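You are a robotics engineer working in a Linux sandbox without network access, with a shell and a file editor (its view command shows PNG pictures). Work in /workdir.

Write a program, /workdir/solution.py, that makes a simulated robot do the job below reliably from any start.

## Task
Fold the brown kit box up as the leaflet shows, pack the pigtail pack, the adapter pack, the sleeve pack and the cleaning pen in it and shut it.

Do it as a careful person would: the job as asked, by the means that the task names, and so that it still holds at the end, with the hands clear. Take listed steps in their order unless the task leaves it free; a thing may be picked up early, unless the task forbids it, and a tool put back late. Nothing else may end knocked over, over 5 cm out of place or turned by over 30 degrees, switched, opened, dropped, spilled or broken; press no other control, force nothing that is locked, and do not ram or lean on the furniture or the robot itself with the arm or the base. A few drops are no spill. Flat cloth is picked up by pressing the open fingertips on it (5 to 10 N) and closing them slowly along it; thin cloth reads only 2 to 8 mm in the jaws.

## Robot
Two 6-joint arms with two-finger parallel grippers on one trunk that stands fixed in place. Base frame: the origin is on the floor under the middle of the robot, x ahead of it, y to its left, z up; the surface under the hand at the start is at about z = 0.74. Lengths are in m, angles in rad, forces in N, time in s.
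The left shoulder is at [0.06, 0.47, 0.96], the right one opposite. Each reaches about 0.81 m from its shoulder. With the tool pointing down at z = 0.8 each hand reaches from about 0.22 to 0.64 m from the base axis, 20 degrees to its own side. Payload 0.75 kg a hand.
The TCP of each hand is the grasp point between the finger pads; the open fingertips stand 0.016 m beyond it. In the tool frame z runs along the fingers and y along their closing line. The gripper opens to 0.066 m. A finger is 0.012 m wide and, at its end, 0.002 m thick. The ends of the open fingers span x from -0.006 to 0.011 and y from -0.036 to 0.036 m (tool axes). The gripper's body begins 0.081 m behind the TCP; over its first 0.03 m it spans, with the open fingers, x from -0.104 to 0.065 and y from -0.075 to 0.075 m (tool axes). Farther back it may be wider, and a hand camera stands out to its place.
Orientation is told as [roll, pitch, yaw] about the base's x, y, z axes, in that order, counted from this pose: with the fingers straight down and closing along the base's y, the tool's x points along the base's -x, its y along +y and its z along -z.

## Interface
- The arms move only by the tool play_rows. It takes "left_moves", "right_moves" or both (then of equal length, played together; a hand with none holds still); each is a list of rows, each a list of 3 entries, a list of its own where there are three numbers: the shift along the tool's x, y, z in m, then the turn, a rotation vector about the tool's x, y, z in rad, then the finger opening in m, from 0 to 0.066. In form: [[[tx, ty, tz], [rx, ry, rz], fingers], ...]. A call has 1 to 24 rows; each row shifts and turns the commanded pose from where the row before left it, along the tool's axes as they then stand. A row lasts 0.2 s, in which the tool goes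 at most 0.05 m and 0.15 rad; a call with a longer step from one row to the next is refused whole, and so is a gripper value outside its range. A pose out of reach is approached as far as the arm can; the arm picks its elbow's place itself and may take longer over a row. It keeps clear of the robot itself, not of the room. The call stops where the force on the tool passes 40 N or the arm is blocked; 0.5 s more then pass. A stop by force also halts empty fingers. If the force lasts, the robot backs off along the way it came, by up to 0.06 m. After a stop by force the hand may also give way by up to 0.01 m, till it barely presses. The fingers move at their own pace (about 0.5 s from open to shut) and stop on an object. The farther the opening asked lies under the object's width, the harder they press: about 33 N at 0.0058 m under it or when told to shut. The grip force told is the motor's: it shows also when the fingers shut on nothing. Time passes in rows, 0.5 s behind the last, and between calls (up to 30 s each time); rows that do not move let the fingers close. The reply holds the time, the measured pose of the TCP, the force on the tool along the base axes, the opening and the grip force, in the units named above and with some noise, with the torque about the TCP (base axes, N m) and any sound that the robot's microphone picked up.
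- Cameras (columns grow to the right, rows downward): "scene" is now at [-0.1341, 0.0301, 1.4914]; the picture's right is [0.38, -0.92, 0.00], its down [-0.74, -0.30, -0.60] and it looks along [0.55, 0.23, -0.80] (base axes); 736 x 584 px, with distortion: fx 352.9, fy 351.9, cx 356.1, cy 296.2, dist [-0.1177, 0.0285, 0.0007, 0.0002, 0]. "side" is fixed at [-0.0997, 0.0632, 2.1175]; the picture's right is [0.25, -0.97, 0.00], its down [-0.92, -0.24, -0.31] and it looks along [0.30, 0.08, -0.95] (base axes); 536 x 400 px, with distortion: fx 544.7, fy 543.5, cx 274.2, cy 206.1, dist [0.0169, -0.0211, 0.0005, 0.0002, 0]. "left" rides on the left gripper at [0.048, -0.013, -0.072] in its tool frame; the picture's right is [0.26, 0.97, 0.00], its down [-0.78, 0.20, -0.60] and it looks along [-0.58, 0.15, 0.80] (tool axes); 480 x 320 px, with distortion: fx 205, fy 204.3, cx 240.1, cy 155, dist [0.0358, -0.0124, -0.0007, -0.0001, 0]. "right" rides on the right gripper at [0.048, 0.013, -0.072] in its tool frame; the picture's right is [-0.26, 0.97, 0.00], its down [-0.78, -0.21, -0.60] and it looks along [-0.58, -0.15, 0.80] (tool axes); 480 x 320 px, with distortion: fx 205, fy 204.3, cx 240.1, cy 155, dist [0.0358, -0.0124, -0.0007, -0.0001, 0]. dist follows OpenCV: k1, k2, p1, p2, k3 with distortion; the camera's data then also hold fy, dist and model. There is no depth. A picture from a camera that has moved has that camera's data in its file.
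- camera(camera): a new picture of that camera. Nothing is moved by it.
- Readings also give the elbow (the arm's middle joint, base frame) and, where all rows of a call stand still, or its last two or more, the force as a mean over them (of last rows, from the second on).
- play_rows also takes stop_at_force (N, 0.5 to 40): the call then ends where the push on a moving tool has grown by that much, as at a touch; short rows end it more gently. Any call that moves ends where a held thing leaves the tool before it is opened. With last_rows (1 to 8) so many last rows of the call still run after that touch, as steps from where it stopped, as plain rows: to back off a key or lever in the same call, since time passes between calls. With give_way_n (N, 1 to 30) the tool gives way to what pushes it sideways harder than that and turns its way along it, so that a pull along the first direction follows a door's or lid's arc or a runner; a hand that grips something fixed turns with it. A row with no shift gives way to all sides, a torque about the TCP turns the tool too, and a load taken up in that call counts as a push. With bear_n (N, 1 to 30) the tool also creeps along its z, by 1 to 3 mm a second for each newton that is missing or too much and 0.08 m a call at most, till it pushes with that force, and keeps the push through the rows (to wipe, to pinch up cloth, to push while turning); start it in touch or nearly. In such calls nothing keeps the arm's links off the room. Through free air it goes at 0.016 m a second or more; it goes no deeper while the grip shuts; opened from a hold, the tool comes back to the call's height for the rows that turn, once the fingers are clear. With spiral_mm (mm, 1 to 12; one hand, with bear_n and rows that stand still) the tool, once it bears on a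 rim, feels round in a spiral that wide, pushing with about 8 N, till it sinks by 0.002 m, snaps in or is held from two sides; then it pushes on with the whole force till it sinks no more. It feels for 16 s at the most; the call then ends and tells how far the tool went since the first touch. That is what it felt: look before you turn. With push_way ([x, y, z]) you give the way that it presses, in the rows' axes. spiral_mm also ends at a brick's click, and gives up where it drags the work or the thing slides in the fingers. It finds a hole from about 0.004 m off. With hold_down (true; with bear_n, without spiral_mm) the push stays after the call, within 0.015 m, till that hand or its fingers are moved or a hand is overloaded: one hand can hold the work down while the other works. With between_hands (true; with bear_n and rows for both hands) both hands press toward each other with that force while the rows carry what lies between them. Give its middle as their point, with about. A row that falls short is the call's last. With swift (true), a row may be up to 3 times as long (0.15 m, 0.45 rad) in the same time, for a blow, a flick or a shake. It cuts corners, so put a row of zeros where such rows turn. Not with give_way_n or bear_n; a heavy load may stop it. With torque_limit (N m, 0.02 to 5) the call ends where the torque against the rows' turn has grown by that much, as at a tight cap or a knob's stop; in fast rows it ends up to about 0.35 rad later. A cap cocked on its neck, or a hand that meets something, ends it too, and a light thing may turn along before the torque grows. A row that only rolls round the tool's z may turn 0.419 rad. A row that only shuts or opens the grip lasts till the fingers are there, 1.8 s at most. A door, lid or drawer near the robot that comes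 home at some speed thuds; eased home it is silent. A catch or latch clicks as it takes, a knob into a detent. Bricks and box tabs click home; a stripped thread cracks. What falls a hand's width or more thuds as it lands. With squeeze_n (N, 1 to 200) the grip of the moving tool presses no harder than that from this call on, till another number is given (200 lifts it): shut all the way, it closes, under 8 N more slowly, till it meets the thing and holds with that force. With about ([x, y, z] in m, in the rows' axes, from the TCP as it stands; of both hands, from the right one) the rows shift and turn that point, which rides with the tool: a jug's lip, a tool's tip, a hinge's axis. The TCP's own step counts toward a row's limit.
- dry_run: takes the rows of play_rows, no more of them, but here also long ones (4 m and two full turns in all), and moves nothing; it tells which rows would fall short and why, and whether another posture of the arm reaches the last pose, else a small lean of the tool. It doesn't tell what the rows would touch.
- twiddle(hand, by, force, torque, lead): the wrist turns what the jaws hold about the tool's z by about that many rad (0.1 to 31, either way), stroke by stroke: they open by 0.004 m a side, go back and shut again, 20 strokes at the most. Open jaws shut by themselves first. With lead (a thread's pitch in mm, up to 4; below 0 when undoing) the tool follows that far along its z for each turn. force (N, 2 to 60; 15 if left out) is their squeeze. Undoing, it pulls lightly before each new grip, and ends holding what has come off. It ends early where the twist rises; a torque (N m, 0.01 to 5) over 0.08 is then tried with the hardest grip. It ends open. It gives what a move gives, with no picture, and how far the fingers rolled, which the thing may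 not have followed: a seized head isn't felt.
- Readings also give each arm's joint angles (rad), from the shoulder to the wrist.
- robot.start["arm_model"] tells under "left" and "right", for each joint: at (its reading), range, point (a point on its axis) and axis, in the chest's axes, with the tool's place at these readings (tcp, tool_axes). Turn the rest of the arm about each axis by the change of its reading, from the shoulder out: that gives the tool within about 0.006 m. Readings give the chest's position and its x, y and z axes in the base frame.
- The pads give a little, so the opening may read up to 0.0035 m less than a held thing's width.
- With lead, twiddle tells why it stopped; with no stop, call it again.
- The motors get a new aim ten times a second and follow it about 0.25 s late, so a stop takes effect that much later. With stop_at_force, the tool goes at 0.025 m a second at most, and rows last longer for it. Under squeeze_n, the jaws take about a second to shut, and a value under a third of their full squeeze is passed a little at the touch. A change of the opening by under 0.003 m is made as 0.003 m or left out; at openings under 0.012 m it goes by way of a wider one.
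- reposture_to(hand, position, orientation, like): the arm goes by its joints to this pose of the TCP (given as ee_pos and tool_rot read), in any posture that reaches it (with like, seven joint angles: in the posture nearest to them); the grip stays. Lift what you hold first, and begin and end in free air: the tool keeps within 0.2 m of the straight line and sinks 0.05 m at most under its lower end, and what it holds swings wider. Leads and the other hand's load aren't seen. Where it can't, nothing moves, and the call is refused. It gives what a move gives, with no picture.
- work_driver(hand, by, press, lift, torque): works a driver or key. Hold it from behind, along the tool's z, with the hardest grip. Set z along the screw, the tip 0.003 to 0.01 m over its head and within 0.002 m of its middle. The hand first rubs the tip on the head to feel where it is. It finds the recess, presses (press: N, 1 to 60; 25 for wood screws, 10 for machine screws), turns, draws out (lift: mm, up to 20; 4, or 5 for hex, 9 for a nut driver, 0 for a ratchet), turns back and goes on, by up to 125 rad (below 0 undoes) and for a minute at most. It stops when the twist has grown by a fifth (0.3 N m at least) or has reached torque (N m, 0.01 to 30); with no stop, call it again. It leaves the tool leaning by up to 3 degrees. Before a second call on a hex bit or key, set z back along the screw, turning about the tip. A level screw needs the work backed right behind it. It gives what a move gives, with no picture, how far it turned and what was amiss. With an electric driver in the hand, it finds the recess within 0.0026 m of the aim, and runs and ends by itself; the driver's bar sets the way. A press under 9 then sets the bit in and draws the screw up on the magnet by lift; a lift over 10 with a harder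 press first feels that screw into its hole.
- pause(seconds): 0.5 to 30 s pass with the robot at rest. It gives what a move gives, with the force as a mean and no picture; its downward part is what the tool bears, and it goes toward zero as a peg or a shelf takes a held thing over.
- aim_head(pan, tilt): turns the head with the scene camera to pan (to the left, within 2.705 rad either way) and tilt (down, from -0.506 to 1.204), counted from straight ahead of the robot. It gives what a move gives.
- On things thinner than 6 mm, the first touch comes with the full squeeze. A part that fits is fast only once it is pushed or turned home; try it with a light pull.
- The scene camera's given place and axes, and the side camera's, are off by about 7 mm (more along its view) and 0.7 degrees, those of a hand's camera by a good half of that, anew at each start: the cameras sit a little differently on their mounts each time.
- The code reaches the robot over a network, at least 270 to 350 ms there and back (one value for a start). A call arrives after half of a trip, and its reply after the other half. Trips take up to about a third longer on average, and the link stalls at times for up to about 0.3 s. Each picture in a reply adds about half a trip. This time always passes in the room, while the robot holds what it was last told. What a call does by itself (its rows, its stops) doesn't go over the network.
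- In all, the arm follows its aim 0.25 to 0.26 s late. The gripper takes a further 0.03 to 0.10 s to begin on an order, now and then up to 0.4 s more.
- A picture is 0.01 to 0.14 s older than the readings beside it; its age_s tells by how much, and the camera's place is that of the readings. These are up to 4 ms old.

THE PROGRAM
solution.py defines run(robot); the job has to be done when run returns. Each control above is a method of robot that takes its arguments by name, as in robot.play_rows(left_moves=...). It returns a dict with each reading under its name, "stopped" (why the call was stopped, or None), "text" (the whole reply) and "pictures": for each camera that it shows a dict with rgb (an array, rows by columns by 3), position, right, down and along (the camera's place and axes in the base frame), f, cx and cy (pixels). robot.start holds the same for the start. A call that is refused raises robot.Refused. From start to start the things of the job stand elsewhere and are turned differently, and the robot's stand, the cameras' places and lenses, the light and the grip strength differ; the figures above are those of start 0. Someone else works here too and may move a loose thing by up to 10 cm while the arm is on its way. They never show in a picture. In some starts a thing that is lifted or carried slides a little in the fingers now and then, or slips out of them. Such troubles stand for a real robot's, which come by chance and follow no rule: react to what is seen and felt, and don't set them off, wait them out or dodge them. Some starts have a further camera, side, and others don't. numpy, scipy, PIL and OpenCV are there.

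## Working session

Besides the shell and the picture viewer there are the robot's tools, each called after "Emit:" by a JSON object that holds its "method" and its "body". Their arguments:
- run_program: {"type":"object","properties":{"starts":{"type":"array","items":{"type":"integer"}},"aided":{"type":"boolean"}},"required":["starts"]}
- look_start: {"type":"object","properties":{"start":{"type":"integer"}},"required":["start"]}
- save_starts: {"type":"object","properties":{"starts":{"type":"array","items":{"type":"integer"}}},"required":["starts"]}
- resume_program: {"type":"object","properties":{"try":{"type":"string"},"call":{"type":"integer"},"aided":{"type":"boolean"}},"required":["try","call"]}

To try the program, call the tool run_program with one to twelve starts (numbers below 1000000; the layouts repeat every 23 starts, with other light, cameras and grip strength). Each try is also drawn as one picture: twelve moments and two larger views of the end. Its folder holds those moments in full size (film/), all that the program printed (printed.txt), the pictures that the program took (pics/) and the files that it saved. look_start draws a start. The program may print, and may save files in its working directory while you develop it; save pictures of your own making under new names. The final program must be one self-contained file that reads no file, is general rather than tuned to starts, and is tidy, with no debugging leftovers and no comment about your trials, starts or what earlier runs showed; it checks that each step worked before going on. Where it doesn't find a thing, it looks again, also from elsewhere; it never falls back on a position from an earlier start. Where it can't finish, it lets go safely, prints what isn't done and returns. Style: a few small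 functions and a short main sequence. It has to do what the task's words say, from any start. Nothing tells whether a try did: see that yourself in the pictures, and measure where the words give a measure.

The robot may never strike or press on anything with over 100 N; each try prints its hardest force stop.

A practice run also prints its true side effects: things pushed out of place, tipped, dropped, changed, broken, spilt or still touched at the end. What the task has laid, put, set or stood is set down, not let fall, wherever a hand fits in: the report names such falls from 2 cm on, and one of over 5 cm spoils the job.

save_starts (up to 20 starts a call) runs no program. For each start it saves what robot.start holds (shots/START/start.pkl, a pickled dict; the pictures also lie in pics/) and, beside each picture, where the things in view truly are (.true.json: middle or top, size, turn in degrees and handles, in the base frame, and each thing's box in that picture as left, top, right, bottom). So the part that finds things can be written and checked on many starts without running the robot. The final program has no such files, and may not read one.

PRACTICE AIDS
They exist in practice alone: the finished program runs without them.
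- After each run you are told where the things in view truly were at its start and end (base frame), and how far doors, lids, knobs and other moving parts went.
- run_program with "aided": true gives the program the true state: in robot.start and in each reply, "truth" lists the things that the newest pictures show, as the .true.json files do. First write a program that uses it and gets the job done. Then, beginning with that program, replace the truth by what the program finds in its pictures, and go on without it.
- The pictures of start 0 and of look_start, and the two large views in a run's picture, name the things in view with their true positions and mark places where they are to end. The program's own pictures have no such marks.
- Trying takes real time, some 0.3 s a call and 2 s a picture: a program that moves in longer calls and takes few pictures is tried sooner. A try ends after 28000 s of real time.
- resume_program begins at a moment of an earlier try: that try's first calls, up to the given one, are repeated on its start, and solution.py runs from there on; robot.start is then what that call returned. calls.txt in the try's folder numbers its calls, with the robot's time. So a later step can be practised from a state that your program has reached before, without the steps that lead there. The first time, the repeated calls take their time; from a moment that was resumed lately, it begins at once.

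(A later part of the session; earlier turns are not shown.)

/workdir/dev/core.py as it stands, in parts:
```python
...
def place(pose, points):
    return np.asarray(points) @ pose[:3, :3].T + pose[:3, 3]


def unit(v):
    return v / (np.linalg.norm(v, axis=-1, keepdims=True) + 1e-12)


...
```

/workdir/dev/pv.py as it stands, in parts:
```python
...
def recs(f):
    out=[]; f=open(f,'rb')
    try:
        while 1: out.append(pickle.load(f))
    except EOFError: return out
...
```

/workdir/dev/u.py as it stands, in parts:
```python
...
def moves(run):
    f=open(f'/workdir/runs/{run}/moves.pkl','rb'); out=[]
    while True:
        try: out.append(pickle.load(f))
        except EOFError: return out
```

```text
truly, at the end (base frame, m): brown kit box middle [0.375, -0.111, 0.741], turned 3.0 degrees; pigtail pack middle [0.339, -0.139, 0.753], turned 90.0 degrees; brown kit box inside top [0.375, -0.109, 0.743], turned 3.0 degrees; adapter pack middle [0.334, -0.071, 0.754], turned 90.0 degrees; sleeve pack middle [0.416, -0.134, 0.752], turned -88.0 degrees; cleaning pen middle [0.385, -0.083, 0.752], turned 92.0 degrees; brown kit box wall top middle [0.38, -0.199, 0.794], turned to 91.9 degrees (shut 90.0, open 0.0); brown kit box left front ear middle [0.318, -0.202, 0.768], turned to 89.6 degrees (shut 90.0, open 0.0); brown kit box front wall middle [0.381, -0.202, 0.768], turned to 89.5 degrees (shut 90.0, open 0.0); brown kit box inner wall middle [0.38, -0.195, 0.768], turned to 87.4 degrees (shut 90.0, open 0.0); brown kit box lid flap middle [0.38, -0.191, 0.77], turned to 86.7 degrees (shut 90.0, open 0.0); brown kit box left lid wing middle [0.29, -0.112, 0.773], turned to 95.7 degrees (shut 90.0, open 0.0); brown kit box left side middle [0.284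, -0.116, 0.768], turned to 89.4 degrees (shut 90.0, open 0.0); brown kit box right front ear middle [0.443, -0.195, 0.768], turned to 89.6 degrees (shut 90.0, open 0.0); brown kit box lid middle [0.375, -0.103, 0.793], turned to 93.0 degrees (shut 90.0, open 0.0)
truly, parts that move: brown kit box right side turns from 90 (shut) to 0 (open) degrees: 0 at the start, 0 to 114.3 on the way, 89.4 at the end; brown kit box right back ear turns from 90 (shut) to 0 (open) degrees: 0 at the start, 0 to 171.2 on the way, 89.5 at the end; brown kit box right front ear turns from 90 (shut) to 0 (open) degrees: -0 at the start, -0 to 120.3 on the way, 89.6 at the end; brown kit box inner wall turns from 90 (shut) to 0 (open) degrees: -0 at the start, -0.1 to 109.3 on the way, 87.4 at the end; brown kit box back wall turns from 90 (shut) to 0 (open) degrees: -0 at the start, -0.5 to 90.5 on the way, 87.7 at the end; brown kit box front wall turns from 90 (shut) to 0 (open) degrees: -0 at the start, -0.7 to 92.9 on the way, 89.5 at the end; brown kit box wall top turns from 90 (shut) to 0 (open) degrees: -0 at the start, -0.1 to 114.4 on the way, 91.9 at the end; brown kit box right lid wing turns from 90 (shut) to 0 (open) degrees: 0 at the start, 0 to 172 on the way, 95.8 at the end
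Could not fold the near wing: the left hand was stopped: None.
Could not fold the near wing: the left hand was stopped: stopped in row 9 (left hand): the force on the tool passed its limit at 40 N (the readings are from after the stop); the commanded pose is now the measured one.
done

start 84: the program ran to its end; ended at 757 s after 414 calls; force stops 4, the hardest at 42 N; side effects: none; picture: runs/111_start84/film.png
truly, at the start (base frame, m): brown kit box middle [0.378, 0.188, 0.741], turned 29.0 degrees; pigtail pack middle [0.578, -0.051, 0.75], turned -79.0 degrees; brown kit box inside top [0.377, 0.19, 0.743], turned 29.0 degrees; adapter pack middle [0.428, -0.15, 0.751], turned -95.0 degrees; sleeve pack middle [0.339, -0.142, 0.749], turned -64.0 degrees; cleaning pen middle [0.248, -0.008, 0.749], turned 79.0 degrees; brown kit box left side middle [0.274, 0.131, 0.741], turned to 0.0 degrees (shut 90.0, open 0.0); brown kit box front wall middle [0.435, 0.084, 0.741], turned to -0.0 degrees (shut 90.0, open 0.0); brown kit box back wall middle [0.321, 0.292, 0.741], turned to -0.0 degrees (shut 90.0, open 0.0); brown kit box right side middle [0.482, 0.245, 0.741], turned to 0.0 degrees (shut 90.0, open 0.0); brown kit box wall top middle [0.449, 0.058, 0.741], turned to -0.0 degrees (shut 90.0, open 0.0); brown kit box left front ear middle [0.331, 0.028, 0.741], turned to -0.0 degrees (shut 90.0, open 0.0); brown kit box left back ear middle [0.218, 0.234, 0.741], turned to 0.0 degrees (shut 90.0, open 0.0); brown kit box right front ear middle [0.538, 0.142, 0.741], turned to -0.0 degrees (shut 90.0, open 0.0); brown kit box inner wall middle [0.463, 0.033, 0.741], turned to -0.0 degrees (shut 90.0, open 0.0); brown kit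 box right back ear middle [0.425, 0.348, 0.741], turned to 0.0 degrees (shut 90.0, open 0.0)
truly, at the end (base frame, m): brown kit box middle [0.342, 0.232, 0.742], turned -5.0 degrees; pigtail pack middle [0.578, -0.051, 0.75], turned -79.0 degrees; brown kit box inside top [0.342, 0.234, 0.743], turned -5.0 degrees; adapter pack middle [0.428, -0.15, 0.751], turned -95.0 degrees; sleeve pack middle [0.339, -0.142, 0.749], turned -64.0 degrees; cleaning pen middle [0.509, -0.146, 0.749], turned 90.0 degrees; brown kit box left back ear middle [0.274, 0.326, 0.778], turned to 89.3 degrees (shut 90.0, open 0.0); brown kit box left side middle [0.24, 0.24, 0.766], turned to 66.3 degrees (shut 90.0, open 0.0); brown kit box right back ear middle [0.427, 0.312, 0.779], turned to 91.9 degrees (shut 90.0, open 0.0); brown kit box back wall middle [0.351, 0.35, 0.741], turned to -0.0 degrees (shut 90.0, open 0.0); brown kit box left lid wing middle [0.253, 0.475, 0.742], turned to 0.1 degrees (shut 90.0, open 0.0); brown kit box lid middle [0.361, 0.462, 0.741], turned to 0.0 degrees (shut 90.0, open 0.0); brown kit box left front ear middle [0.256, 0.138, 0.776], turned to 63.8 degrees (shut 90.0, open 0.0); brown kit box right side middle [0.445, 0.223, 0.765], turned to 61.9 degrees (shut 90.0, open 0.0); brown kit box right lid wing middle [0.468, 0.457, 0.742], turned to 0.1 degrees (shut 90.0, open 0.0); brown kit box lid flap middle [0.37, 0.57, 0.742], turned to 0.5 degrees (shut 90.0, open 0.0)
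truly, parts that move: brown kit box left side turns from 90 (shut) to 0 (open) degrees: 0 at the start, 0 to 133.8 on the way, 66.3 at the end; brown kit box front wall turns from 90 (shut) to 0 (open) degrees: -0 at the start, -0.5 to 2.6 on the way, 0.3 at the end; brown kit box back wall turns from 90 (shut) to 0 (open) degrees: -0 at the start, -0 to 0.2 on the way, -0 at the end; brown kit box right side turns from 90 (shut) to 0 (open) degrees: 0 at the start, 0 to 116.3 on the way, 61.9 at the end; brown kit box wall top turns from 90 (shut) to 0 (open) degrees: -0 at the start, -0.1 to 1.9 on the way, 1.2 at the end; brown kit box left front ear turns from 90 (shut) to 0 (open) degrees: -0 at the start, -0 to 120.1 on the way, 63.8 at the end; brown kit box left back ear turns from 90 (shut) to 0 (open) degrees: 0 at the start, 0 to 167 on the way, 89.3 at the end; brown kit box right front ear turns from 90 (shut) to 0 (open) degrees: -0 at the start, -0 to 123.7 on the way, 65 at the end
Could not raise the near side: the left hand was stopped: stopped in row 6 (left hand): the force on the tool passed its limit at 40 N (the readings are from after the stop); the commanded pose is now the measured one.
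Could not crease the wall top: the wall top could not be lifted.
Could not crease the wall top: the right hand does not reach [0.347 0.076 0.802].
Could not crease the wall top: the right hand does not reach [0.344 0.076 0.799].
Could not crease the wall top: the right hand does not reach [0.34  0.079 0.802].
NOT DONE crease

start 85: the program ran to its end; ended at 557 s after 299 calls; force stops 0; side effects: none; picture: runs/111_start85/film.png
truly, at the start (base frame, m): brown kit box middle [0.315, 0.001, 0.741], turned 33.0 degrees; pigtail pack middle [0.495, -0.264, 0.75], turned -128.0 degrees; brown kit box inside top [0.314, 0.002, 0.743], turned 33.0 degrees; adapter pack middle [0.395, -0.274, 0.751], turned 164.0 degrees; sleeve pack middle [0.306, -0.285, 0.749], turned 156.0 degrees; cleaning pen middle [0.225, -0.226, 0.749], turned -98.0 degrees; brown kit box right side middle [0.414, 0.064, 0.741], turned to 0.0 degrees (shut 90.0, open 0.0); brown kit box front wall middle [0.379, -0.099, 0.741], turned to -0.0 degrees (shut 90.0, open 0.0); brown kit box right front ear middle [0.478, -0.035, 0.741], turned to -0.0 degrees (shut 90.0, open 0.0); brown kit box wall top middle [0.395, -0.124, 0.741], turned to -0.0 degrees (shut 90.0, open 0.0); brown kit box back wall middle [0.251, 0.1, 0.741], turned to -0.0 degrees (shut 90.0, open 0.0); brown kit box left side middle [0.215, -0.063, 0.741], turned to 0.0 degrees (shut 90.0, open 0.0); brown kit box inner wall middle [0.411, -0.149, 0.741], turned to -0.0 degrees (shut 90.0, open 0.0); brown kit box right back ear middle [0.351, 0.163, 0.741], turned to 0.0 degrees (shut 90.0, open 0.0); brown kit box left front ear middle [0.279, -0.162, 0.741], turned to -0.0 degrees (shut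 90.0, open 0.0); brown kit box left back ear middle [0.152, 0.036, 0.741], turned to 0.0 degrees (shut 90.0, open 0.0)
truly, at the end (base frame, m): brown kit box middle [0.336, 0.25, 0.742], turned -4.0 degrees; pigtail pack middle [0.495, -0.264, 0.75], turned -128.0 degrees; brown kit box inside top [0.336, 0.251, 0.743], turned -4.0 degrees; adapter pack middle [0.395, -0.274, 0.751], turned 164.0 degrees; sleeve pack middle [0.306, -0.285, 0.749], turned 156.0 degrees; cleaning pen middle [0.225, -0.226, 0.749], turned -98.0 degrees; brown kit box left back ear middle [0.269, 0.341, 0.776], turned to 91.8 degrees (shut 90.0, open 0.0); brown kit box left side middle [0.236, 0.256, 0.767], turned to 71.3 degrees (shut 90.0, open 0.0); brown kit box right back ear middle [0.416, 0.332, 0.777], turned to 91.4 degrees (shut 90.0, open 0.0); brown kit box back wall middle [0.343, 0.368, 0.742], turned to 0.0 degrees (shut 90.0, open 0.0); brown kit box left lid wing middle [0.243, 0.491, 0.742], turned to 0.1 degrees (shut 90.0, open 0.0); brown kit box left front ear middle [0.254, 0.154, 0.775], turned to 63.8 degrees (shut 90.0, open 0.0); brown kit box lid middle [0.351, 0.48, 0.741], turned to -0.0 degrees (shut 90.0, open 0.0); brown kit box right side middle [0.437, 0.243, 0.766], turned to 66.6 degrees (shut 90.0, open 0.0); brown kit box right front ear middle [0.407, 0.143, 0.776], turned to 62.6 degrees (shut 90.0, open 0.0); brown kit box right lid wing middle [0.458, 0.477, 0.742], turned to 0.1 degrees (shut 90.0, open 0.0)
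truly, parts that move: brown kit box right side turns from 90 (shut) to 0 (open) degrees: 0 at the start, 0 to 123.9 on the way, 66.6 at the end; brown kit box front wall turns from 90 (shut) to 0 (open) degrees: -0 at the start, -0.6 to 10.4 on the way, 1 at the end; brown kit box right front ear turns from 90 (shut) to 0 (open) degrees: -0 at the start, -0 to 117.6 on the way, 62.6 at the end; brown kit box wall top turns from 90 (shut) to 0 (open) degrees: -0 at the start, -0.4 to 12.6 on the way, 0.2 at the end; brown kit box back wall turns from 90 (shut) to 0 (open) degrees: -0 at the start, -0.1 to 0.2 on the way, 0 at the end; brown kit box left side turns from 90 (shut) to 0 (open) degrees: 0 at the start, 0 to 132.3 on the way, 71.3 at the end; brown kit box inner wall turns from 90 (shut) to 0 (open) degrees: -0 at the start, -0.5 to 11.8 on the way, 0.1 at the end; brown kit box right back ear turns from 90 (shut) to 0 (open) degrees: 0 at the start, 0 to 169.5 on the way, 91.4 at the end
Could not crease the wall top: the right hand does not reach [0.334 0.082 0.792].
Could not crease the wall top: the right hand does not reach [0.332 0.083 0.792].
Could not crease the wall top: the right hand does not reach [0.331 0.084 0.795].
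Could not crease the wall top: the right hand does not reach [0.327 0.087 0.799].
NOT DONE crease

start 86: the program ran to its end; ended at 1395 s after 790 calls; force stops 0; side effects: none; picture: runs/111_start86/film.png
truly, at the start (base frame, m): brown kit box middle [0.394, 0.193, 0.741], turned 7.0 degrees; pigtail pack middle [0.543, -0.183, 0.75], turned -88.0 degrees; brown kit box inside top [0.393, 0.195, 0.743], turned 7.0 degrees; adapter pack middle [0.51, -0.056, 0.751], turned -81.0 degrees; sleeve pack middle [0.407, -0.178, 0.749], turned -158.0 degrees; cleaning pen middle [0.24, -0.053, 0.749], turned -89.0 degrees; brown kit box left side middle [0.276, 0.18, 0.741], turned to 0.0 degrees (shut 90.0, open 0.0); brown kit box left front ear middle [0.29, 0.063, 0.741], turned to -0.0 degrees (shut 90.0, open 0.0); brown kit box front wall middle [0.407, 0.076, 0.741], turned to -0.0 degrees (shut 90.0, open 0.0); brown kit box wall top middle [0.411, 0.046, 0.741], turned to -0.0 degrees (shut 90.0, open 0.0); brown kit box inner wall middle [0.414, 0.017, 0.741], turned to -0.0 degrees (shut 90.0, open 0.0); brown kit box left back ear middle [0.263, 0.297, 0.741], turned to 0.0 degrees (shut 90.0, open 0.0); brown kit box back wall middle [0.38, 0.311, 0.741], turned to -0.0 degrees (shut 90.0, open 0.0); brown kit box right side middle [0.511, 0.207, 0.741], turned to 0.0 degrees (shut 90.0, open 0.0); brown kit box right front ear middle [0.524, 0.09, 0.741], turned to -0.0 degrees (shut 90.0, open 0.0); brown kit box right back ear middle [0.497, 0.324, 0.741], turned to 0.0 degrees (shut 90.0, open 0.0)
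truly, at the end (base frame, m): brown kit box middle [0.372, -0.107, 0.741], turned -1.0 degrees; pigtail pack middle [0.332, -0.129, 0.753], turned -90.0 degrees; brown kit box inside top [0.372, -0.105, 0.743], turned -1.0 degrees; adapter pack middle [0.337, -0.06, 0.754], turned -92.0 degrees; sleeve pack middle [0.41, -0.138, 0.752], turned -92.0 degrees; cleaning pen middle [0.385, -0.095, 0.752], turned -93.0 degrees; brown kit box wall top middle [0.37, -0.195, 0.794], turned to 90.6 degrees (shut 90.0, open 0.0); brown kit box left front ear middle [0.308, -0.194, 0.768], turned to 89.6 degrees (shut 90.0, open 0.0); brown kit box front wall middle [0.37, -0.199, 0.768], turned to 89.5 degrees (shut 90.0, open 0.0); brown kit box lid flap middle [0.37, -0.187, 0.772], turned to 87.2 degrees (shut 90.0, open 0.0); brown kit box inner wall middle [0.37, -0.191, 0.768], turned to 88.7 degrees (shut 90.0, open 0.0); brown kit box right front ear middle [0.433, -0.196, 0.768], turned to 89.6 degrees (shut 90.0, open 0.0); brown kit box left lid wing middle [0.287, -0.101, 0.774], turned to 95.7 degrees (shut 90.0, open 0.0); brown kit box left side middle [0.28, -0.105, 0.768], turned to 89.3 degrees (shut 90.0, open 0.0); brown kit box lid middle [0.372, -0.1, 0.794], turned to 92.5 degrees (shut 90.0, open 0.0); brown kit box right lid wing middle [0.457, -0.105, 0.774], turned to 95.6 degrees (shut 90.0, open 0.0)
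truly, parts that move: brown kit box left side turns from 90 (shut) to 0 (open) degrees: 0 at the start, 0 to 133.3 on the way, 89.3 at the end; brown kit box left front ear turns from 90 (shut) to 0 (open) degrees: -0 at the start, -0 to 118.4 on the way, 89.6 at the end; brown kit box front wall turns from 90 (shut) to 0 (open) degrees: -0 at the start, -0.1 to 90.5 on the way, 89.5 at the end; brown kit box wall top turns from 90 (shut) to 0 (open) degrees: -0 at the start, -0.1 to 110 on the way, 90.6 at the end; brown kit box inner wall turns from 90 (shut) to 0 (open) degrees: -0 at the start, -2.7 to 106.5 on the way, 88.7 at the end; brown kit box left back ear turns from 90 (shut) to 0 (open) degrees: 0 at the start, 0 to 167.6 on the way, 89.5 at the end; brown kit box back wall turns from 90 (shut) to 0 (open) degrees: -0 at the start, -0.5 to 90.5 on the way, 87.6 at the end; brown kit box right side turns from 90 (shut) to 0 (open) degrees: 0 at the start, 0 to 122.8 on the way, 89.3 at the end
Could not raise the near side: the near side could not be lifted.
Could not crease the wall top: the right hand does not reach [0.354 0.072 0.795].
Could not crease the wall top: the right hand does not reach [0.351 0.073 0.799].
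done

start 87: the program ran to its end; ended at 1359 s after 733 calls; force stops 2, the hardest at 40 N; side effects: none; picture: runs/111_start87/film.png
truly, at the start (base frame, m): brown kit box middle [0.326, 0.26, 0.741], turned -12.0 degrees; pigtail pack middle [0.436, -0.112, 0.75], turned 100.0 degrees; brown kit box inside top [0.326, 0.261, 0.743], turned -12.0 degrees; adapter pack middle [0.461, 0.004, 0.751], turned -71.0 degrees; sleeve pack middle [0.232, -0.024, 0.749], turned 168.0 degrees; cleaning pen middle [0.266, -0.146, 0.749], turned 127.0 degrees; brown kit box front wall middle [0.302, 0.144, 0.741], turned to -0.0 degrees (shut 90.0, open 0.0); brown kit box wall top middle [0.296, 0.115, 0.741], turned to -0.0 degrees (shut 90.0, open 0.0); brown kit box inner wall middle [0.29, 0.086, 0.741], turned to -0.0 degrees (shut 90.0, open 0.0); brown kit box right front ear middle [0.418, 0.121, 0.741], turned to -0.0 degrees (shut 90.0, open 0.0); brown kit box left front ear middle [0.187, 0.168, 0.741], turned to -0.0 degrees (shut 90.0, open 0.0); brown kit box right side middle [0.442, 0.236, 0.741], turned to 0.0 degrees (shut 90.0, open 0.0); brown kit box left side middle [0.21, 0.283, 0.741], turned to 0.0 degrees (shut 90.0, open 0.0); brown kit box back wall middle [0.349, 0.376, 0.741], turned to -0.0 degrees (shut 90.0, open 0.0); brown kit box right back ear middle [0.465, 0.351, 0.741], turned to 0.0 degrees (shut 90.0, open 0.0); brown kit box left back ear middle [0.234, 0.399, 0.741], turned to 0.0 degrees (shut 90.0, open 0.0)
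truly, at the end (base frame, m): brown kit box middle [0.381, -0.1, 0.741], turned 4.0 degrees; pigtail pack middle [0.341, -0.147, 0.753], turned 94.0 degrees; brown kit box inside top [0.381, -0.098, 0.743], turned 4.0 degrees; adapter pack middle [0.341, -0.079, 0.754], turned -86.0 degrees; sleeve pack middle [0.42, -0.13, 0.752], turned 93.0 degrees; cleaning pen middle [0.39, -0.075, 0.752], turned 92.0 degrees; brown kit box wall top middle [0.387, -0.188, 0.794], turned to 94.2 degrees (shut 90.0, open 0.0); brown kit box left front ear middle [0.326, -0.192, 0.767], turned to 89.6 degrees (shut 90.0, open 0.0); brown kit box front wall middle [0.387, -0.191, 0.768], turned to 89.5 degrees (shut 90.0, open 0.0); brown kit box inner wall middle [0.387, -0.184, 0.768], turned to 85.1 degrees (shut 90.0, open 0.0); brown kit box lid flap middle [0.374, 0.01, 0.965], turned to 35.0 degrees (shut 90.0, open 0.0); brown kit box left side middle [0.291, -0.106, 0.768], turned to 91.4 degrees (shut 90.0, open 0.0); brown kit box right front ear middle [0.448, -0.184, 0.767], turned to 89.6 degrees (shut 90.0, open 0.0); brown kit box lid middle [0.373, 0.028, 0.862], turned to 53.6 degrees (shut 90.0, open 0.0); brown kit box left lid wing middle [0.29, 0.002, 0.864], turned to 97.4 degrees (shut 90.0, open 0.0)
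truly, parts that move: brown kit box front wall turns from 90 (shut) to 0 (open) degrees: -0 at the start, -0.6 to 90.5 on the way, 89.5 at the end; brown kit box wall top turns from 90 (shut) to 0 (open) degrees: -0 at the start, -0.1 to 113.2 on the way, 94.2 at the end; brown kit box inner wall turns from 90 (shut) to 0 (open) degrees: -0 at the start, -1.1 to 109.4 on the way, 85.1 at the end; brown kit box right front ear turns from 90 (shut) to 0 (open) degrees: -0 at the start, -0 to 116.9 on the way, 89.6 at the end; brown kit box left front ear turns from 90 (shut) to 0 (open) degrees: -0 at the start, -0.1 to 118.6 on the way, 89.6 at the end; brown kit box right side turns from 90 (shut) to 0 (open) degrees: 0 at the start, 0 to 120.8 on the way, 91.3 at the end; brown kit box left side turns from 90 (shut) to 0 (open) degrees: 0 at the start, 0 to 133.6 on the way, 91.4 at the end; brown kit box back wall turns from 90 (shut) to 0 (open) degrees: -0 at the start, -2.4 to 90.5 on the way, 39.3 at the end
Could not lock the front wall: the right hand was stopped: stopped in row 6 (right hand): the force on the tool passed its limit at 40 N (the readings are from after the stop); the commanded pose is now the measured one.
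Could not shut the box: the lid does not stay shut.
Could not shut the box: the left hand was stopped: stopped in row 4 (left hand): the force on the tool passed its limit at 40 N (the readings are from after the stop); the commanded pose is now the measured one.
Could not shut the box: the left hand was stopped: None.
Could not shut the box: the left hand was stopped: None.
NOT DONE shut

start 89: the program ran to its end; ended at 1357 s after 750 calls; force stops 0; side effects: none; picture: runs/111_start89/film.png
truly, at the start (base frame, m): brown kit box middle [0.302, 0.184, 0.741], turned 17.0 degrees; pigtail pack middle [0.436, -0.204, 0.75], turned 178.0 degrees; brown kit box inside top [0.301, 0.186, 0.743], turned 17.0 degrees; adapter pack middle [0.484, -0.047, 0.751], turned 163.0 degrees; sleeve pack middle [0.235, -0.113, 0.749], turned -51.0 degrees; cleaning pen middle [0.321, -0.085, 0.749], turned -51.0 degrees; brown kit box front wall middle [0.336, 0.071, 0.741], turned to -0.0 degrees (shut 90.0, open 0.0); brown kit box inner wall middle [0.354, 0.015, 0.741], turned to -0.0 degrees (shut 90.0, open 0.0); brown kit box wall top middle [0.345, 0.043, 0.741], turned to -0.0 degrees (shut 90.0, open 0.0); brown kit box right side middle [0.415, 0.219, 0.741], turned to 0.0 degrees (shut 90.0, open 0.0); brown kit box right front ear middle [0.449, 0.106, 0.741], turned to -0.0 degrees (shut 90.0, open 0.0); brown kit box left side middle [0.189, 0.15, 0.741], turned to 0.0 degrees (shut 90.0, open 0.0); brown kit box left front ear middle [0.223, 0.037, 0.741], turned to -0.0 degrees (shut 90.0, open 0.0); brown kit box back wall middle [0.267, 0.297, 0.741], turned to -0.0 degrees (shut 90.0, open 0.0); brown kit box right back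 ear middle [0.38, 0.331, 0.741], turned to 0.0 degrees (shut 90.0, open 0.0); brown kit box left back ear middle [0.154, 0.262, 0.741], turned to 0.0 degrees (shut 90.0, open 0.0)
truly, at the end (base frame, m): brown kit box middle [0.377, -0.116, 0.741], turned 6.0 degrees; pigtail pack middle [0.341, -0.145, 0.753], turned -88.0 degrees; brown kit box inside top [0.377, -0.115, 0.743], turned 6.0 degrees; adapter pack middle [0.336, -0.078, 0.754], turned -87.0 degrees; sleeve pack middle [0.416, -0.137, 0.752], turned -84.0 degrees; cleaning pen middle [0.381, -0.07, 0.752], turned 96.0 degrees; brown kit box wall top middle [0.386, -0.204, 0.794], turned to 92.6 degrees (shut 90.0, open 0.0); brown kit box left front ear middle [0.324, -0.211, 0.768], turned to 89.6 degrees (shut 90.0, open 0.0); brown kit box lid flap middle [0.344, 0.213, 0.759], turned to 51.5 degrees (shut 90.0, open 0.0); brown kit box front wall middle [0.387, -0.208, 0.768], turned to 89.5 degrees (shut 90.0, open 0.0); brown kit box inner wall middle [0.386, -0.201, 0.768], turned to 86.6 degrees (shut 90.0, open 0.0); brown kit box left side middle [0.286, -0.126, 0.768], turned to 89.5 degrees (shut 90.0, open 0.0); brown kit box right front ear middle [0.448, -0.198, 0.768], turned to 89.6 degrees (shut 90.0, open 0.0); brown kit box left lid wing middle [0.247, 0.106, 0.742], turned to 0.3 degrees (shut 90.0, open 0.0); brown kit box lid middle [0.354, 0.114, 0.741], turned to 0.0 degrees (shut 90.0, open 0.0); brown kit box right lid wing middle [0.438, 0.126, 0.762], turned to 96.4 degrees (shut 90.0, open 0.0)
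truly, parts that move: brown kit box front wall turns from 90 (shut) to 0 (open) degrees: -0 at the start, -0.3 to 91.9 on the way, 89.5 at the end; brown kit box inner wall turns from 90 (shut) to 0 (open) degrees: -0 at the start, -2.2 to 109.8 on the way, 86.6 at the end; brown kit box wall top turns from 90 (shut) to 0 (open) degrees: -0 at the start, -0.2 to 113.9 on the way, 92.6 at the end; brown kit box right side turns from 90 (shut) to 0 (open) degrees: 0 at the start, 0 to 116.3 on the way, 89.5 at the end; brown kit box right front ear turns from 90 (shut) to 0 (open) degrees: -0 at the start, -0 to 121 on the way, 89.6 at the end; brown kit box left side turns from 90 (shut) to 0 (open) degrees: 0 at the start, 0 to 135.2 on the way, 89.5 at the end; brown kit box left front ear turns from 90 (shut) to 0 (open) degrees: -0 at the start, -1.6 to 118.1 on the way, 89.6 at the end; brown kit box back wall turns from 90 (shut) to 0 (open) degrees: -0 at the start, -0.5 to 0.3 on the way, -0 at the end
Could not lock the front wall: the far side is not between the fingers.
Could not fold the far wing: the left hand was stopped: None.
Could not fold the near wing: the left hand was stopped: None.
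Could not fold the near wing: the left hand was stopped: None.
Could not fold the near wing: the left hand was stopped: None.
Could not fold the near wing: the left hand was stopped: None.
NOT DONE near_wing

start 91: the program ran to its end; ended at 1193 s after 645 calls; force stops 1, the hardest at 40 N; side effects: none; picture: runs/111_start91/film.png
truly, at the start (base frame, m): brown kit box middle [0.314, 0.131, 0.741], turned -14.0 degrees; pigtail pack middle [0.517, 0.057, 0.75], turned -16.0 degrees; brown kit box inside top [0.315, 0.132, 0.743], turned -14.0 degrees; adapter pack middle [0.507, -0.03, 0.751], turned 19.0 degrees; sleeve pack middle [0.311, -0.098, 0.749], turned 164.0 degrees; cleaning pen middle [0.383, -0.191, 0.749], turned -33.0 degrees; brown kit box back wall middle [0.342, 0.246, 0.741], turned to -0.0 degrees (shut 90.0, open 0.0); brown kit box right back ear middle [0.457, 0.217, 0.741], turned to 0.0 degrees (shut 90.0, open 0.0); brown kit box right side middle [0.429, 0.103, 0.741], turned to 0.0 degrees (shut 90.0, open 0.0); brown kit box left back ear middle [0.228, 0.273, 0.741], turned to 0.0 degrees (shut 90.0, open 0.0); brown kit box lid middle [0.369, 0.355, 0.741], turned to 0.0 degrees (shut 90.0, open 0.0); brown kit box left side middle [0.199, 0.159, 0.741], turned to 0.0 degrees (shut 90.0, open 0.0); brown kit box right lid wing middle [0.475, 0.333, 0.741], turned to 0.0 degrees (shut 90.0, open 0.0); brown kit box front wall middle [0.286, 0.016, 0.741], turned to -0.0 degrees (shut 90.0, open 0.0); brown kit box right front ear middle [0.401, -0.012, 0.741], turned to -0.0 degrees (shut 90.0, open 0.0); brown kit box left lid wing middle [0.265, 0.384, 0.741], turned to 0.0 degrees (shut 90.0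, open 0.0)
truly, at the end (base frame, m): brown kit box middle [0.378, -0.105, 0.741], turned 3.0 degrees; pigtail pack middle [0.338, -0.132, 0.753], turned -88.0 degrees; brown kit box inside top [0.377, -0.103, 0.743], turned 3.0 degrees; adapter pack middle [0.333, -0.064, 0.754], turned 92.0 degrees; sleeve pack middle [0.422, -0.145, 0.752], turned 92.0 degrees; cleaning pen middle [0.387, -0.107, 0.752], turned -88.0 degrees; brown kit box wall top middle [0.382, -0.193, 0.794], turned to 93.7 degrees (shut 90.0, open 0.0); brown kit box left front ear middle [0.32, -0.196, 0.768], turned to 89.6 degrees (shut 90.0, open 0.0); brown kit box front wall middle [0.382, -0.196, 0.768], turned to 89.5 degrees (shut 90.0, open 0.0); brown kit box inner wall middle [0.382, -0.189, 0.768], turned to 85.5 degrees (shut 90.0, open 0.0); brown kit box lid flap middle [0.382, -0.185, 0.766], turned to 85.4 degrees (shut 90.0, open 0.0); brown kit box left side middle [0.286, -0.11, 0.768], turned to 89.6 degrees (shut 90.0, open 0.0); brown kit box right front ear middle [0.445, -0.19, 0.768], turned to 89.6 degrees (shut 90.0, open 0.0); brown kit box left lid wing middle [0.293, -0.105, 0.77], turned to 97.0 degrees (shut 90.0, open 0.0); brown kit box lid middle [0.377, -0.098, 0.791], turned to 94.4 degrees (shut 90.0, open 0.0)
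truly, parts that move: brown kit box back wall turns from 90 (shut) to 0 (open) degrees: -0 at the start, -1.3 to 90.6 on the way, 87.8 at the end; brown kit box right back ear turns from 90 (shut) to 0 (open) degrees: 0 at the start, 0 to 172 on the way, 89.5 at the end; brown kit box right side turns from 90 (shut) to 0 (open) degrees: 0 at the start, 0 to 124.9 on the way, 89.6 at the end; brown kit box left back ear turns from 90 (shut) to 0 (open) degrees: 0 at the start, -2.7 to 168.9 on the way, 89.5 at the end; brown kit box lid turns from 90 (shut) to 0 (open) degrees: 0 at the start, -1.1 to 94.4 on the way, 94.4 at the end; brown kit box left side turns from 90 (shut) to 0 (open) degrees: 0 at the start, 0 to 135.9 on the way, 89.6 at the end; brown kit box right lid wing turns from 90 (shut) to 0 (open) degrees: 0 at the start, 0 to 172 on the way, 96.6 at the end; brown kit box front wall turns from 90 (shut) to 0 (open) degrees: -0 at the start, -0.1 to 91.8 on the way, 89.5 at the end
Could not lock the front wall: the right hand was stopped: stopped in row 6 (right hand): the force on the tool passed its limit at 40 N (the readings are from after the stop); the commanded pose is now the measured one.
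Could not pack the items: the left hand does not reach [0.56  0.006 0.761].
done
```

```bash
cd /workdir && for r in 76 85 84; do echo "# $r"; sed -n '/== crease/,/FAILED/p' runs/111_start$r/log.txt | grep -v "^saved\|^====" | cut -c1-128 | head -16; done
```

```text
# 76
located [0.366 0.194] -1.0 {} [(278, 3637)] [0.361 0.197 -1]
   pressed left 20 11.7 [-0.5  0.8 26.7]
located [0.363 0.189] -1.3 {} [(282, 3565)] [0.358 0.191 -2]
 414 seated gf 4.7 shift -9.5 [0.357 0.203 -2] [46  0  2] [-10  -1   8] F [ 7  2 -2] w56.8 
 418 lifted gf 0.0 [0.357 0.213 -2] [  5 -23  45] [-50 -25  52] F [11 -6  1] w55.5 
located [0.361 0.21 ] -2.1 {} [(225, 3379)] [0.357 0.213 -2]
 431 seated gf 5.1 shift -10.0 [0.357 0.228 -3] [42 -2  2] [-14  -3   9] F [ 8  2 -2] w56.8 
 435 lifted gf 4.2 [0.357 0.236 -4] IW=13 WT=14 FW=11 [19 -4 43] [-37  -4  49] F [22 -8  3] w56.8 
 438 set [0.357 0.236 -4] IW=-0 WT=-0 FW=0 [68  2  9] [12  2 13] F [ 3 -1  3] w55.5 
located [0.362 0.234] -3.2 {'wall top': 4} [(244, 3412), (209, 3385)] [0.357 0.236 -4]
located [0.362 0.234] -3.2 {} [(243, 3416)] [0.357 0.236 -4]
 454 seated gf 5.6 shift -6.0 [0.358 0.241 -3] [50  2  2] [-7  1  8] F [15 -1 -3] w57.3 
FAILED crease the wall top the right hand does not reach [0.352 0.069 0.781] 
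# 85
located [0.352 0.195] 1.2 {} [(270, 3910)] [0.351 0.197 1]
   pressed left 20 12.0 [-1.5  1.7 23.9]
located [0.347 0.188] 0.8 {} [(264, 3854)] [0.347 0.189 1]
 376 seated gf 3.3 shift -10.0 [0.345 0.203 0] [44 -3  2] [-13  -4   8] F [10  0 -2] w57.1 
 379 lifted gf 0.0 [0.344 0.215 0] [  6 -19  42] [-49 -22  49] F [13 -6  1] w56.1 
located [0.344 0.213] -0.7 {} [(214, 3710)] [0.344 0.215 0]
 391 seated gf 3.5 shift -10.0 [0.344 0.232 -2] [42 -3  3] [-15  -5  10] F [11  1 -2] w57.5 
 395 lifted gf 3.6 [0.344 0.244 -4] IW=12 WT=13 FW=10 [19 -9 40] [-38 -10  46] F [23 -9  3] w57.5 
 398 set [0.344 0.244 -4] IW=-0 WT=-0 FW=0 [69  4  9] [13  4 13] F [-1  1  3] w56.1 
located [0.345 0.242] -3.9 {'wall top': 3} [(234, 3674), (182, 3654)] [0.344 0.244 -4]
located [0.345 0.241] -3.9 {} [(228, 3680)] [0.344 0.244 -4]
 414 seated gf 5.4 shift -4.9 [0.344 0.250 -3] [51  4 -1] [-6  3  5] F [ 1  5 -3] w57.8 
FAILED crease the wall top the right hand does not reach [0.334 0.082 0.792] 
# 84
located [0.359 0.197] -2.4 {} [(265, 3819)] [0.352 0.195 -3]
   pressed left 20 9.8 [-2.2  0.2 25.7]
located [0.358 0.194] -2.6 {} [(277, 3754)] [0.351 0.192 -3]
 524 seated gf 0.1 shift -10.0 [0.350 0.191 -3] [ 29 -21  11] [-27 -24  19] F [-1  0 -4] w56.4 
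 528 lifted gf 0.0 [0.350 0.191 -3] [  8 -18  52] [-48 -20  60] F [13 -6  0] w56.4 
located [0.357 0.192] -2.6 {} [(226, 3612)] [0.350 0.190 -3]
 540 seated gf 0.0 shift -10.0 [0.350 0.190 -3] [ 23 -24  11] [-33 -28  20] F [ 0  2 -4] w56.4 
 544 lifted gf 0.0 [0.350 0.190 -3] [  8 -15  52] [-48 -17  60] F [14 -7  1] w56.4 
located [0.357 0.192] -2.7 {} [(222, 3609)] [0.350 0.190 -3]
 556 seated gf 0.1 shift -10.0 [0.350 0.190 -3] [ 19 -29  12] [-36 -32  22] F [-7  3 -4] w56.4 
 560 lifted gf 0.0 [0.350 0.189 -3] [  7 -17  52] [-49 -19  59] F [14 -6  1] w56.4 
located [0.357 0.191] -2.6 {} [(235, 3613)] [0.350 0.189 -3]
 572 seated gf 5.9 shift -10.0 [0.349 0.203 -3] [44  0  4] [-14  -1  12] F [ 8  4 -2] w58.7 
 575 lifted gf 0.0 [0.349 0.212 -3] [  7 -14  53] [-49 -17  60] F [13 -6  1] w56.4 
located [0.356 0.213] -2.5 {} [(221, 3602)] [0.349 0.212 -3]
 588 seated gf 0.1 shift -10.0 [0.349 0.211 -3] [ 15 -37  11] [-41 -41  21] F [-7  3 -5] w56.4 
```

```bash
cd /workdir && sed -n '/== crease/,$p' runs/111_start75/log.txt | grep -v "^saved" | cut -c1-135 | head -34
```

```text
===== crease
located [0.367 0.197] -1.9 {} [(305, 3063)] [0.371 0.194 -3]
   pressed left 20 12.0 [ 0.1  0.5 28.4]
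located [0.364 0.193] -2.1 {} [(307, 3011)] [0.368 0.190 -3]
 441 seated gf 5.7 shift -7.3 [0.367 0.196 -3] [49 -1  2] [-8 -1  9] F [12  0 -3] w57.8 
 444 lifted gf 2.7 [0.367 0.204 -3] IW=15 WT=33 FW=4 [19 -1 49] [-37  -2  56] F [19 -5  4] w56.8 
 448 set [0.367 0.204 -3] IW=-1 WT=11 FW=-0 [67  0 13] [12  0 17] F [ 1 -1  3] w55.6 
located [0.362 0.206] -2.4 {'wall top': 8} [(246, 2992), (219, 2982)] [0.367 0.203 -3]
   pressed left 20 8.8 [ 1.  -0.3 25.7]
 464 under gf 0.5 [0.367 0.203 -3] IW=6 WT=22 [24  2  6] [-10   2  50] F [ 6 -3  4] w55.9 
 468 root gf 1.4 [0.367 0.203 -3] IW=9 WT=115 LFe=70 RFe=70 [-14 -20  27] [-48 -21  71] F [11 -3  4] w56.1 
 476 creased [0.367 0.203 -3] WT=61 IW=1 RFe=64 LFe=64 [  21 -126    3] F [ 0  0 25] w0.0 
located [0.363 0.206] -2.4 {'wall top': 62} [(188, 2473), (188, 2602), (241, 2656)] [0.367 0.203 -3]
===== lock_front
located [0.362 0.206] -2.4 {} [(242, 2866)] [0.367 0.203 -3]
   pressed left 20 12.0 [ 0.8 -0.8 22.9]
located [0.362 0.207] -2.4 {'front wall': -1} [(258, 2817), (211, 2780), (211, 2454)] [0.367 0.203 -3]
located [0.359 0.201] -2.6 {} [(252, 2840)] [0.363 0.198 -4]
 506 seated gf 5.5 shift -0.6 [0.362 0.196 -4] [55 -2  2] [ 5 -3 31] F [13  0 -3] w57.8 
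 509 lifted gf 1.8 [0.362 0.196 -4] FW=56 LFe=72 Ls=65 Rs=61 RFe=70 [ 30 -11  43] [-18 -12  72] F [13 -6  0] w56.3 
 512 set [0.362 0.196 -4] WT=57 FW=21 LFe=64 RFe=64 [92 -1 14] [44 -1 42] F [0 0 3] w55.6 
located [0.359 0.199] -2.6 {'front wall': 17} [(242, 2784), (242, 2784), (205, 2549)] [0.362 0.196 -4]
 525 raised [0.361 0.196 -4] WT=45 FW=94 LFe=112 RFe=113 [-20 -90  49] [-20 -72  78] F [ -4 -11   5] w34.2 
 528 pinned gf 0.0 [0.361 0.196 -4] [-16 -90  53] [-16 -83  64] F [-1 -2 15] w13.3 
FAILED lock the front wall the front wall is not pinned 
located [0.358 0.198] -2.8 {} [(158, 2464)] [0.361 0.195 -4] FW=50 RFe=66 LFe=69 WT=54
   pressed left 20 12.0 [ 0.5 -0.8 26. ]
located [0.358 0.198] -2.8 {'front wall': 53} [(177, 2270), (218, 2502), (258, 2567)] [0.361 0.195 -4]
located [0.358 0.198] -2.8 {'front wall': 53} [(176, 2268), (220, 2500), (253, 2566)] [0.361 0.195 -4]
 572 raised [0.361 0.195 -4] WT=46 FW=93 LFe=110 RFe=112 [-21 -90  49] [-22 -72  78] F [ -4 -12   4] w34.2 
 575 pinned gf 0.0 [0.361 0.195 -4] [-16 -90  53] [-16 -84  62] F [-1 -4 16] w10.5 
FAILED lock the front wall the front wall is not pinned 
located [0.358 0.199] -2.9 {} [(242, 2612)] [0.361 0.195 -4] Ls=68 FW=51 LFe=71 RFe=67 WT=54
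   pressed left 20 11.2 [ 1.  -1.  23.2]
```

```bash
cd /workdir && cat > dev/tr.py <<'E'
"""tips in the base frame (mm): tr.py RUN t0 t1"""
import sys; sys.path.insert(0,'/workdir/dev')
from pv import *
d=glob.glob('/workdir/runs/%s*'%sys.argv[1])[0]
for m in recs(d+'/moves.pkl'):
    if float(sys.argv[2])<=m['t']<=float(sys.argv[3]):
        s='%.0f'%m['t']
        for n,a in m['arms'].items():
            if len(sys.argv)>4 and n[0] not in sys.argv[4]: continue
            tip=C.place(a['pose'],C.Z*C.TIP)-(0,0,.74); cmd=C.place(a['command'],C.Z*C.TIP)-(0,0,.74)
            s+=' %s%s %s lead %s p%s F%s w%.0f'%(n[0].upper(),m['n'].get(n+'_moves',''),*(','.join('%.0f'%x for x in v) for v in (tip*1000,(cmd-tip)*1000,a['push'],a['force'])),a['width']*1000)
        print(s,(m['stopped'] or '')[:30],'REACH' if 'out of reach' in m['text'] else '')
E
python3 dev/tr.py 111_start85 360 399; echo; python3 dev/tr.py 111_start75 425 448; for r in 110_start55 110_start57 110_start58 110_start60 111_start69 111_start77 111_start79 111_start82 111_start86 111_start87 111_start89 111_start91; do echo "$r $(sed -n '/== crease/,/== lock/p' runs/$r/log.txt | grep 'seated\|lifted\| set ' | sed -E 's/ *[0-9]+ (seated|lifted|set)( gf [0-9.]+)?( shift [-0-9.]+)? \[[0-9.]+ ([0-9.]+)[^]]*\]([^[]*).*/\1\2\3 \4\5/; s/seated/S/; s/lifted/L/; s/ gf / /; s/shift //' | tr '\n' '|' | cut -c1-260)"; done
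```

```text
362 L9 348,207,2 lead -7,6,-10 p0,0,-10 F1,0,8 w0 R 260,-360,323 lead 1,7,1 p0,0,0 F0,0,-1 w0  
364 L4 348,207,2 lead -12,13,-19 p0,0,-22 F-2,2,24 w0 R 260,-360,323 lead 0,6,1 p0,0,0 F2,1,-2 w0  
365 L3 343,200,3 lead -12,-3,-9 p0,-7,-22 F1,5,8 w0 R 260,-360,323 lead 0,6,1 p0,0,0 F1,1,-2 w0  
367 L 343,199,2 lead -12,-2,-9 p0,-7,-22 F-2,4,11 w0 R1 260,-360,323 lead 0,6,1 p0,0,0 F1,2,-1 w0  
371 L 342,198,2 lead -11,-1,-9 p0,-7,-22 F1,2,6 w0 R13 350,2,82 lead -3,10,4 p0,0,0 F-6,-9,0 w56  
372 L 342,198,2 lead -11,-1,-9 p0,-7,-22 F1,3,8 w0 R5 351,3,12 lead -5,6,-1 p0,0,0 F2,0,2 w56  
376 L 341,198,2 lead -10,-0,-9 p0,-7,-22 F-0,4,9 w0 R11 346,27,5 lead -22,29,21 p-0,9,-3 F0,-10,-2 w57  
379 L 340,198,2 lead -9,-0,-9 p0,-7,-22 F1,3,7 w0 R12 329,64,46 lead -3,8,6 p-0,7,0 F-6,-13,1 w56  
383 L 340,197,2 lead -9,-0,-9 p0,-7,-22 F0,3,9 w0 R11 353,1,11 lead -4,6,-0 p0,0,0 F0,1,3 w56  
385 L 340,197,2 lead -9,-0,-9 p0,-7,-22 F-0,4,9 w0 R3 353,2,83 lead -0,11,21 p0,0,0 F1,1,-5 w56  
386 L 340,197,2 lead -9,-0,-9 p0,-7,-22 F0,3,8 w0 R1 342,29,81 lead -2,8,4 p0,0,0 F-6,-11,0 w56  
388 L 340,197,2 lead -9,-0,-9 p0,-7,-22 F0,3,9 w0 R5 343,28,11 lead -5,6,-0 p0,0,0 F0,0,3 w56  
391 L 340,198,2 lead -9,-0,-9 p0,-7,-22 F-0,4,6 w0 R12 338,55,6 lead -27,31,23 p0,11,-3 F0,-11,-2 w58  
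395 L 340,198,2 lead -9,-1,-9 p0,-7,-22 F0,5,9 w0 R12 333,79,43 lead -14,18,9 p0,7,0 F-9,-22,3 w58  
398 L 340,198,2 lead -9,-1,-9 p0,-7,-22 F0,5,9 w0 R11 346,27,11 lead -6,5,-0 p0,0,0 F1,1,3 w56  

427 L9 366,209,3 lead -6,0,-16 p0,0,-10 F-2,0,9 w0 R 258,-360,323 lead 11,-14,5 p0,0,0 F2,2,-2 w0  
429 L4 367,209,2 lead -12,7,-25 p0,0,-22 F0,0,28 w0 R 258,-360,323 lead 11,-14,5 p0,0,0 F1,1,-1 w0  
430 L3 365,205,3 lead -18,-14,-15 p-0,-7,-22 F0,7,16 w0 R 258,-360,323 lead 11,-13,5 p0,0,0 F1,1,-0 w0  
432 L 363,202,3 lead -15,-12,-15 p-0,-7,-22 F2,6,13 w0 R1 258,-360,323 lead 11,-13,5 p0,0,0 F1,1,-1 w0  
436 L 362,202,3 lead -15,-11,-15 p-0,-7,-22 F2,6,13 w0 R13 354,11,87 lead 9,-6,-8 p0,0,0 F-7,-10,0 w56  
438 L 362,201,3 lead -15,-11,-15 p-0,-7,-22 F0,7,14 w0 R5 356,12,15 lead 4,-10,-11 p0,0,0 F0,0,2 w56  
441 L 361,201,3 lead -14,-11,-15 p-0,-7,-22 F1,8,15 w0 R11 357,28,6 lead -17,23,14 p0,9,-3 F-0,-12,-3 w58  
444 L 361,201,3 lead -14,-11,-15 p-0,-7,-22 F0,7,16 w0 R12 357,57,53 lead -13,6,-8 p0,7,0 F-6,-19,4 w57  
448 L 361,201,3 lead -14,-11,-15 p-0,-7,-22 F0,5,15 w0 R11 357,9,15 lead 6,-9,-11 p0,0,0 F-1,-1,3 w56  
110_start55 S 4.9 -6.7 0.200 |L 3.5 0.205 IW=16 WT=35 |set 0.205 IW=2 WT=13 |
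110_start57 S 6.4 -4.6 0.198 |L 0.2 0.201 WT=14 |S 7.4 -8.5 0.207 |L 1.0 0.213 IW=9 WT=33 FW=19 |set 0.213 IW=1 WT=15 FW=5 |
110_start58 S 4.9 -8.4 0.192 |L 3.4 0.200 IW=15 WT=34 FW=3 |set 0.199 IW=-0 WT=13 FW=0 |S 4.5 -8.5 0.205 |L 2.0 0.213 IW=12 WT=37 FW=14 |set 0.213 IW=1 WT=16 FW=-0 |
110_start60 S 4.7 -5.1 0.196 |L 4.1 0.206 IW=15 WT=21 FW=8 |set 0.206 IW=-1 WT=5 FW=0 |S 4.3 -10.0 0.217 |L 2.0 0.227 IW=13 WT=41 FW=8 |set 0.227 IW=1 WT=17 FW=-0 |
111_start69 S 8.0 -3.0 0.200 |L 0.0 0.204 |S 9.2 -6.5 0.208 |L 2.3 0.212 IW=37 WT=19 FW=4 |set 0.211 IW=16 WT=6 FW=0 |
111_start77 S 5.0 -5.0 0.192 |L 2.6 0.198 IW=15 WT=30 FW=5 |set 0.197 IW=-0 WT=10 FW=0 |
111_start79 S 7.2 -3.7 0.193 |L 2.3 0.197 IW=17 WT=40 |set 0.196 IW=3 WT=16 |
111_start82 S 6.3 -4.0 0.194 |L 1.6 0.197 WT=14 IW=3 |set 0.196 |
111_start86 S 4.4 -9.1 0.197 |L 3.8 0.209 IW=15 WT=27 FW=6 |set 0.208 IW=-1 WT=8 FW=0 |S 4.4 -9.9 0.218 |L 1.7 0.226 IW=13 WT=32 FW=16 |set 0.226 IW=1 WT=13 FW=2 |S 6.2 -6.5 0.231 |S 5.9 -6.9 0.228 |S 8.9 -4.0 0.225 |L 1.5 0.226 IW=10 WT=29 FW=21 |set 0.225 IW=1 WT=13 FW=
111_start87 S 6.1 -7.0 0.201 |L 2.9 0.208 IW=15 WT=34 FW=4 |set 0.208 IW=1 WT=12 FW=-0 |
111_start89 S 4.3 -8.9 0.209 |L 3.6 0.218 IW=15 WT=22 FW=9 |set 0.218 IW=-1 WT=5 FW=0 |S 6.3 -6.7 0.223 |L 1.8 0.230 IW=12 WT=32 FW=17 |set 0.230 IW=1 WT=13 FW=3 |
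111_start91 S 6.3 -6.3 0.201 |L 2.6 0.205 IW=15 WT=38 |set 0.205 IW=1 WT=15 |
```

```bash
cd /workdir && cat > dev/t6.py <<'E'
import sys; sys.path.insert(0,'/workdir/dev')
from pv import *
for run in sys.argv[1:]:
    d=glob.glob('/workdir/runs/%s*'%run)[0]; M=recs(d+'/moves.pkl'); out=[]
    for k in range(1,len(M)-4):
        for n in ('left','right'):
            a,b,c=M[k-1]['arms'][n],M[k]['arms'][n],M[k+3]['arms'][n]
            if a['push'][2]<-8 and np.linalg.norm(a['push'][:2])<.5 and np.linalg.norm(b['push'][:2])>6.5 and abs(a['push'][2]-b['push'][2])<6 and np.allclose(a['aim'],b['aim'],atol=1e-3):
                u=C.unit(b['push']*(1,1,0)); mv=(C.place(c['pose'],C.Z*C.TIP)-C.place(a['pose'],C.Z*C.TIP))@u
                out.append('%s(%d,%d) z%.0f>%.0f lat%.0f mv%.0f'%(n[0],*np.round(u[:2]),a['force'][2],c['force'][2],-c['force']@u,mv*1000))
    print(run[-2:],' | '.join(out))
E
python3 dev/t6.py 110_start55 110_start57 111_start69 111_start77 111_start82 111_start86 111_start89 111_start91
```

```text
55 r(1,0) z25>20 lat9 mv14 | r(-1,0) z27>30 lat11 mv3 | l(0,-1) z27>12 lat4 mv7 | l(0,-1) z28>13 lat6 mv7 | r(0,1) z23>14 lat2 mv0 | r(1,0) z20>16 lat6 mv16 | r(-1,0) z30>35 lat2 mv4
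57 r(1,0) z22>18 lat8 mv16 | r(-1,0) z24>28 lat9 mv6 | l(0,-1) z27>17 lat7 mv4 | l(0,-1) z32>15 lat7 mv7 | r(0,1) z15>12 lat3 mv6 | r(1,0) z23>19 lat7 mv15 | r(-1,0) z27>27 lat15 mv4
69 r(1,0) z24>22 lat10 mv9 | r(-1,0) z19>25 lat9 mv3 | l(0,-1) z29>19 lat8 mv3 | l(0,-1) z28>13 lat6 mv8 | r(0,1) z26>17 lat6 mv0 | r(1,0) z25>19 lat8 mv6 | r(-1,0) z26>27 lat9 mv5
77 r(1,0) z21>18 lat6 mv14 | r(-1,0) z26>30 lat11 mv5 | l(0,-1) z24>10 lat4 mv7 | l(0,-1) z27>11 lat4 mv10 | r(0,1) z25>16 lat6 mv0 | r(1,0) z24>16 lat6 mv15 | r(-1,0) z28>30 lat12 mv2
82 r(1,0) z24>17 lat9 mv18 | r(-1,0) z22>31 lat7 mv3 | l(0,-1) z30>13 lat5 mv5 | l(0,-1) z26>12 lat7 mv7 | r(0,1) z25>15 lat5 mv1 | r(1,0) z22>20 lat8 mv8 | r(-1,0) z25>28 lat10 mv5
86 r(1,0) z23>16 lat6 mv19 | r(-1,0) z27>29 lat10 mv2 | r(-1,0) z15>27 lat7 mv4 | l(0,-1) z20>10 lat5 mv9 | l(0,-1) z26>11 lat5 mv9 | l(0,-1) z27>18 lat9 mv7 | l(0,-1) z27>12 lat5 mv9 | r(0,1) z24>15 lat6 mv0 | r(1,0) z24>18 lat7 mv10 | r(-1,0) z27>30 lat6 mv3
89 r(1,0) z20>15 lat4 mv19 | r(-1,0) z26>25 lat15 mv3 | l(0,-1) z23>12 lat5 mv7 | l(0,-1) z22>12 lat5 mv8 | r(0,1) z23>15 lat4 mv0 | r(1,0) z26>18 lat9 mv17 | r(1,0) z16>12 lat6 mv34 | r(-1,0) z29>29 lat10 mv3 | r(-1,0) z24>28 lat10 mv4 | r(-1,0) z26>25 lat18 mv5 | r(-1,0) z23>26 lat14 mv4
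91 r(1,0) z23>18 lat7 mv12 | r(-1,0) z27>29 lat12 mv4 | l(0,-1) z30>15 lat8 mv6 | l(0,-1) z28>14 lat7 mv6 | r(0,1) z17>15 lat7 mv3 | r(1,0) z21>18 lat6 mv13 | r(-1,0) z28>26 lat16 mv4
```

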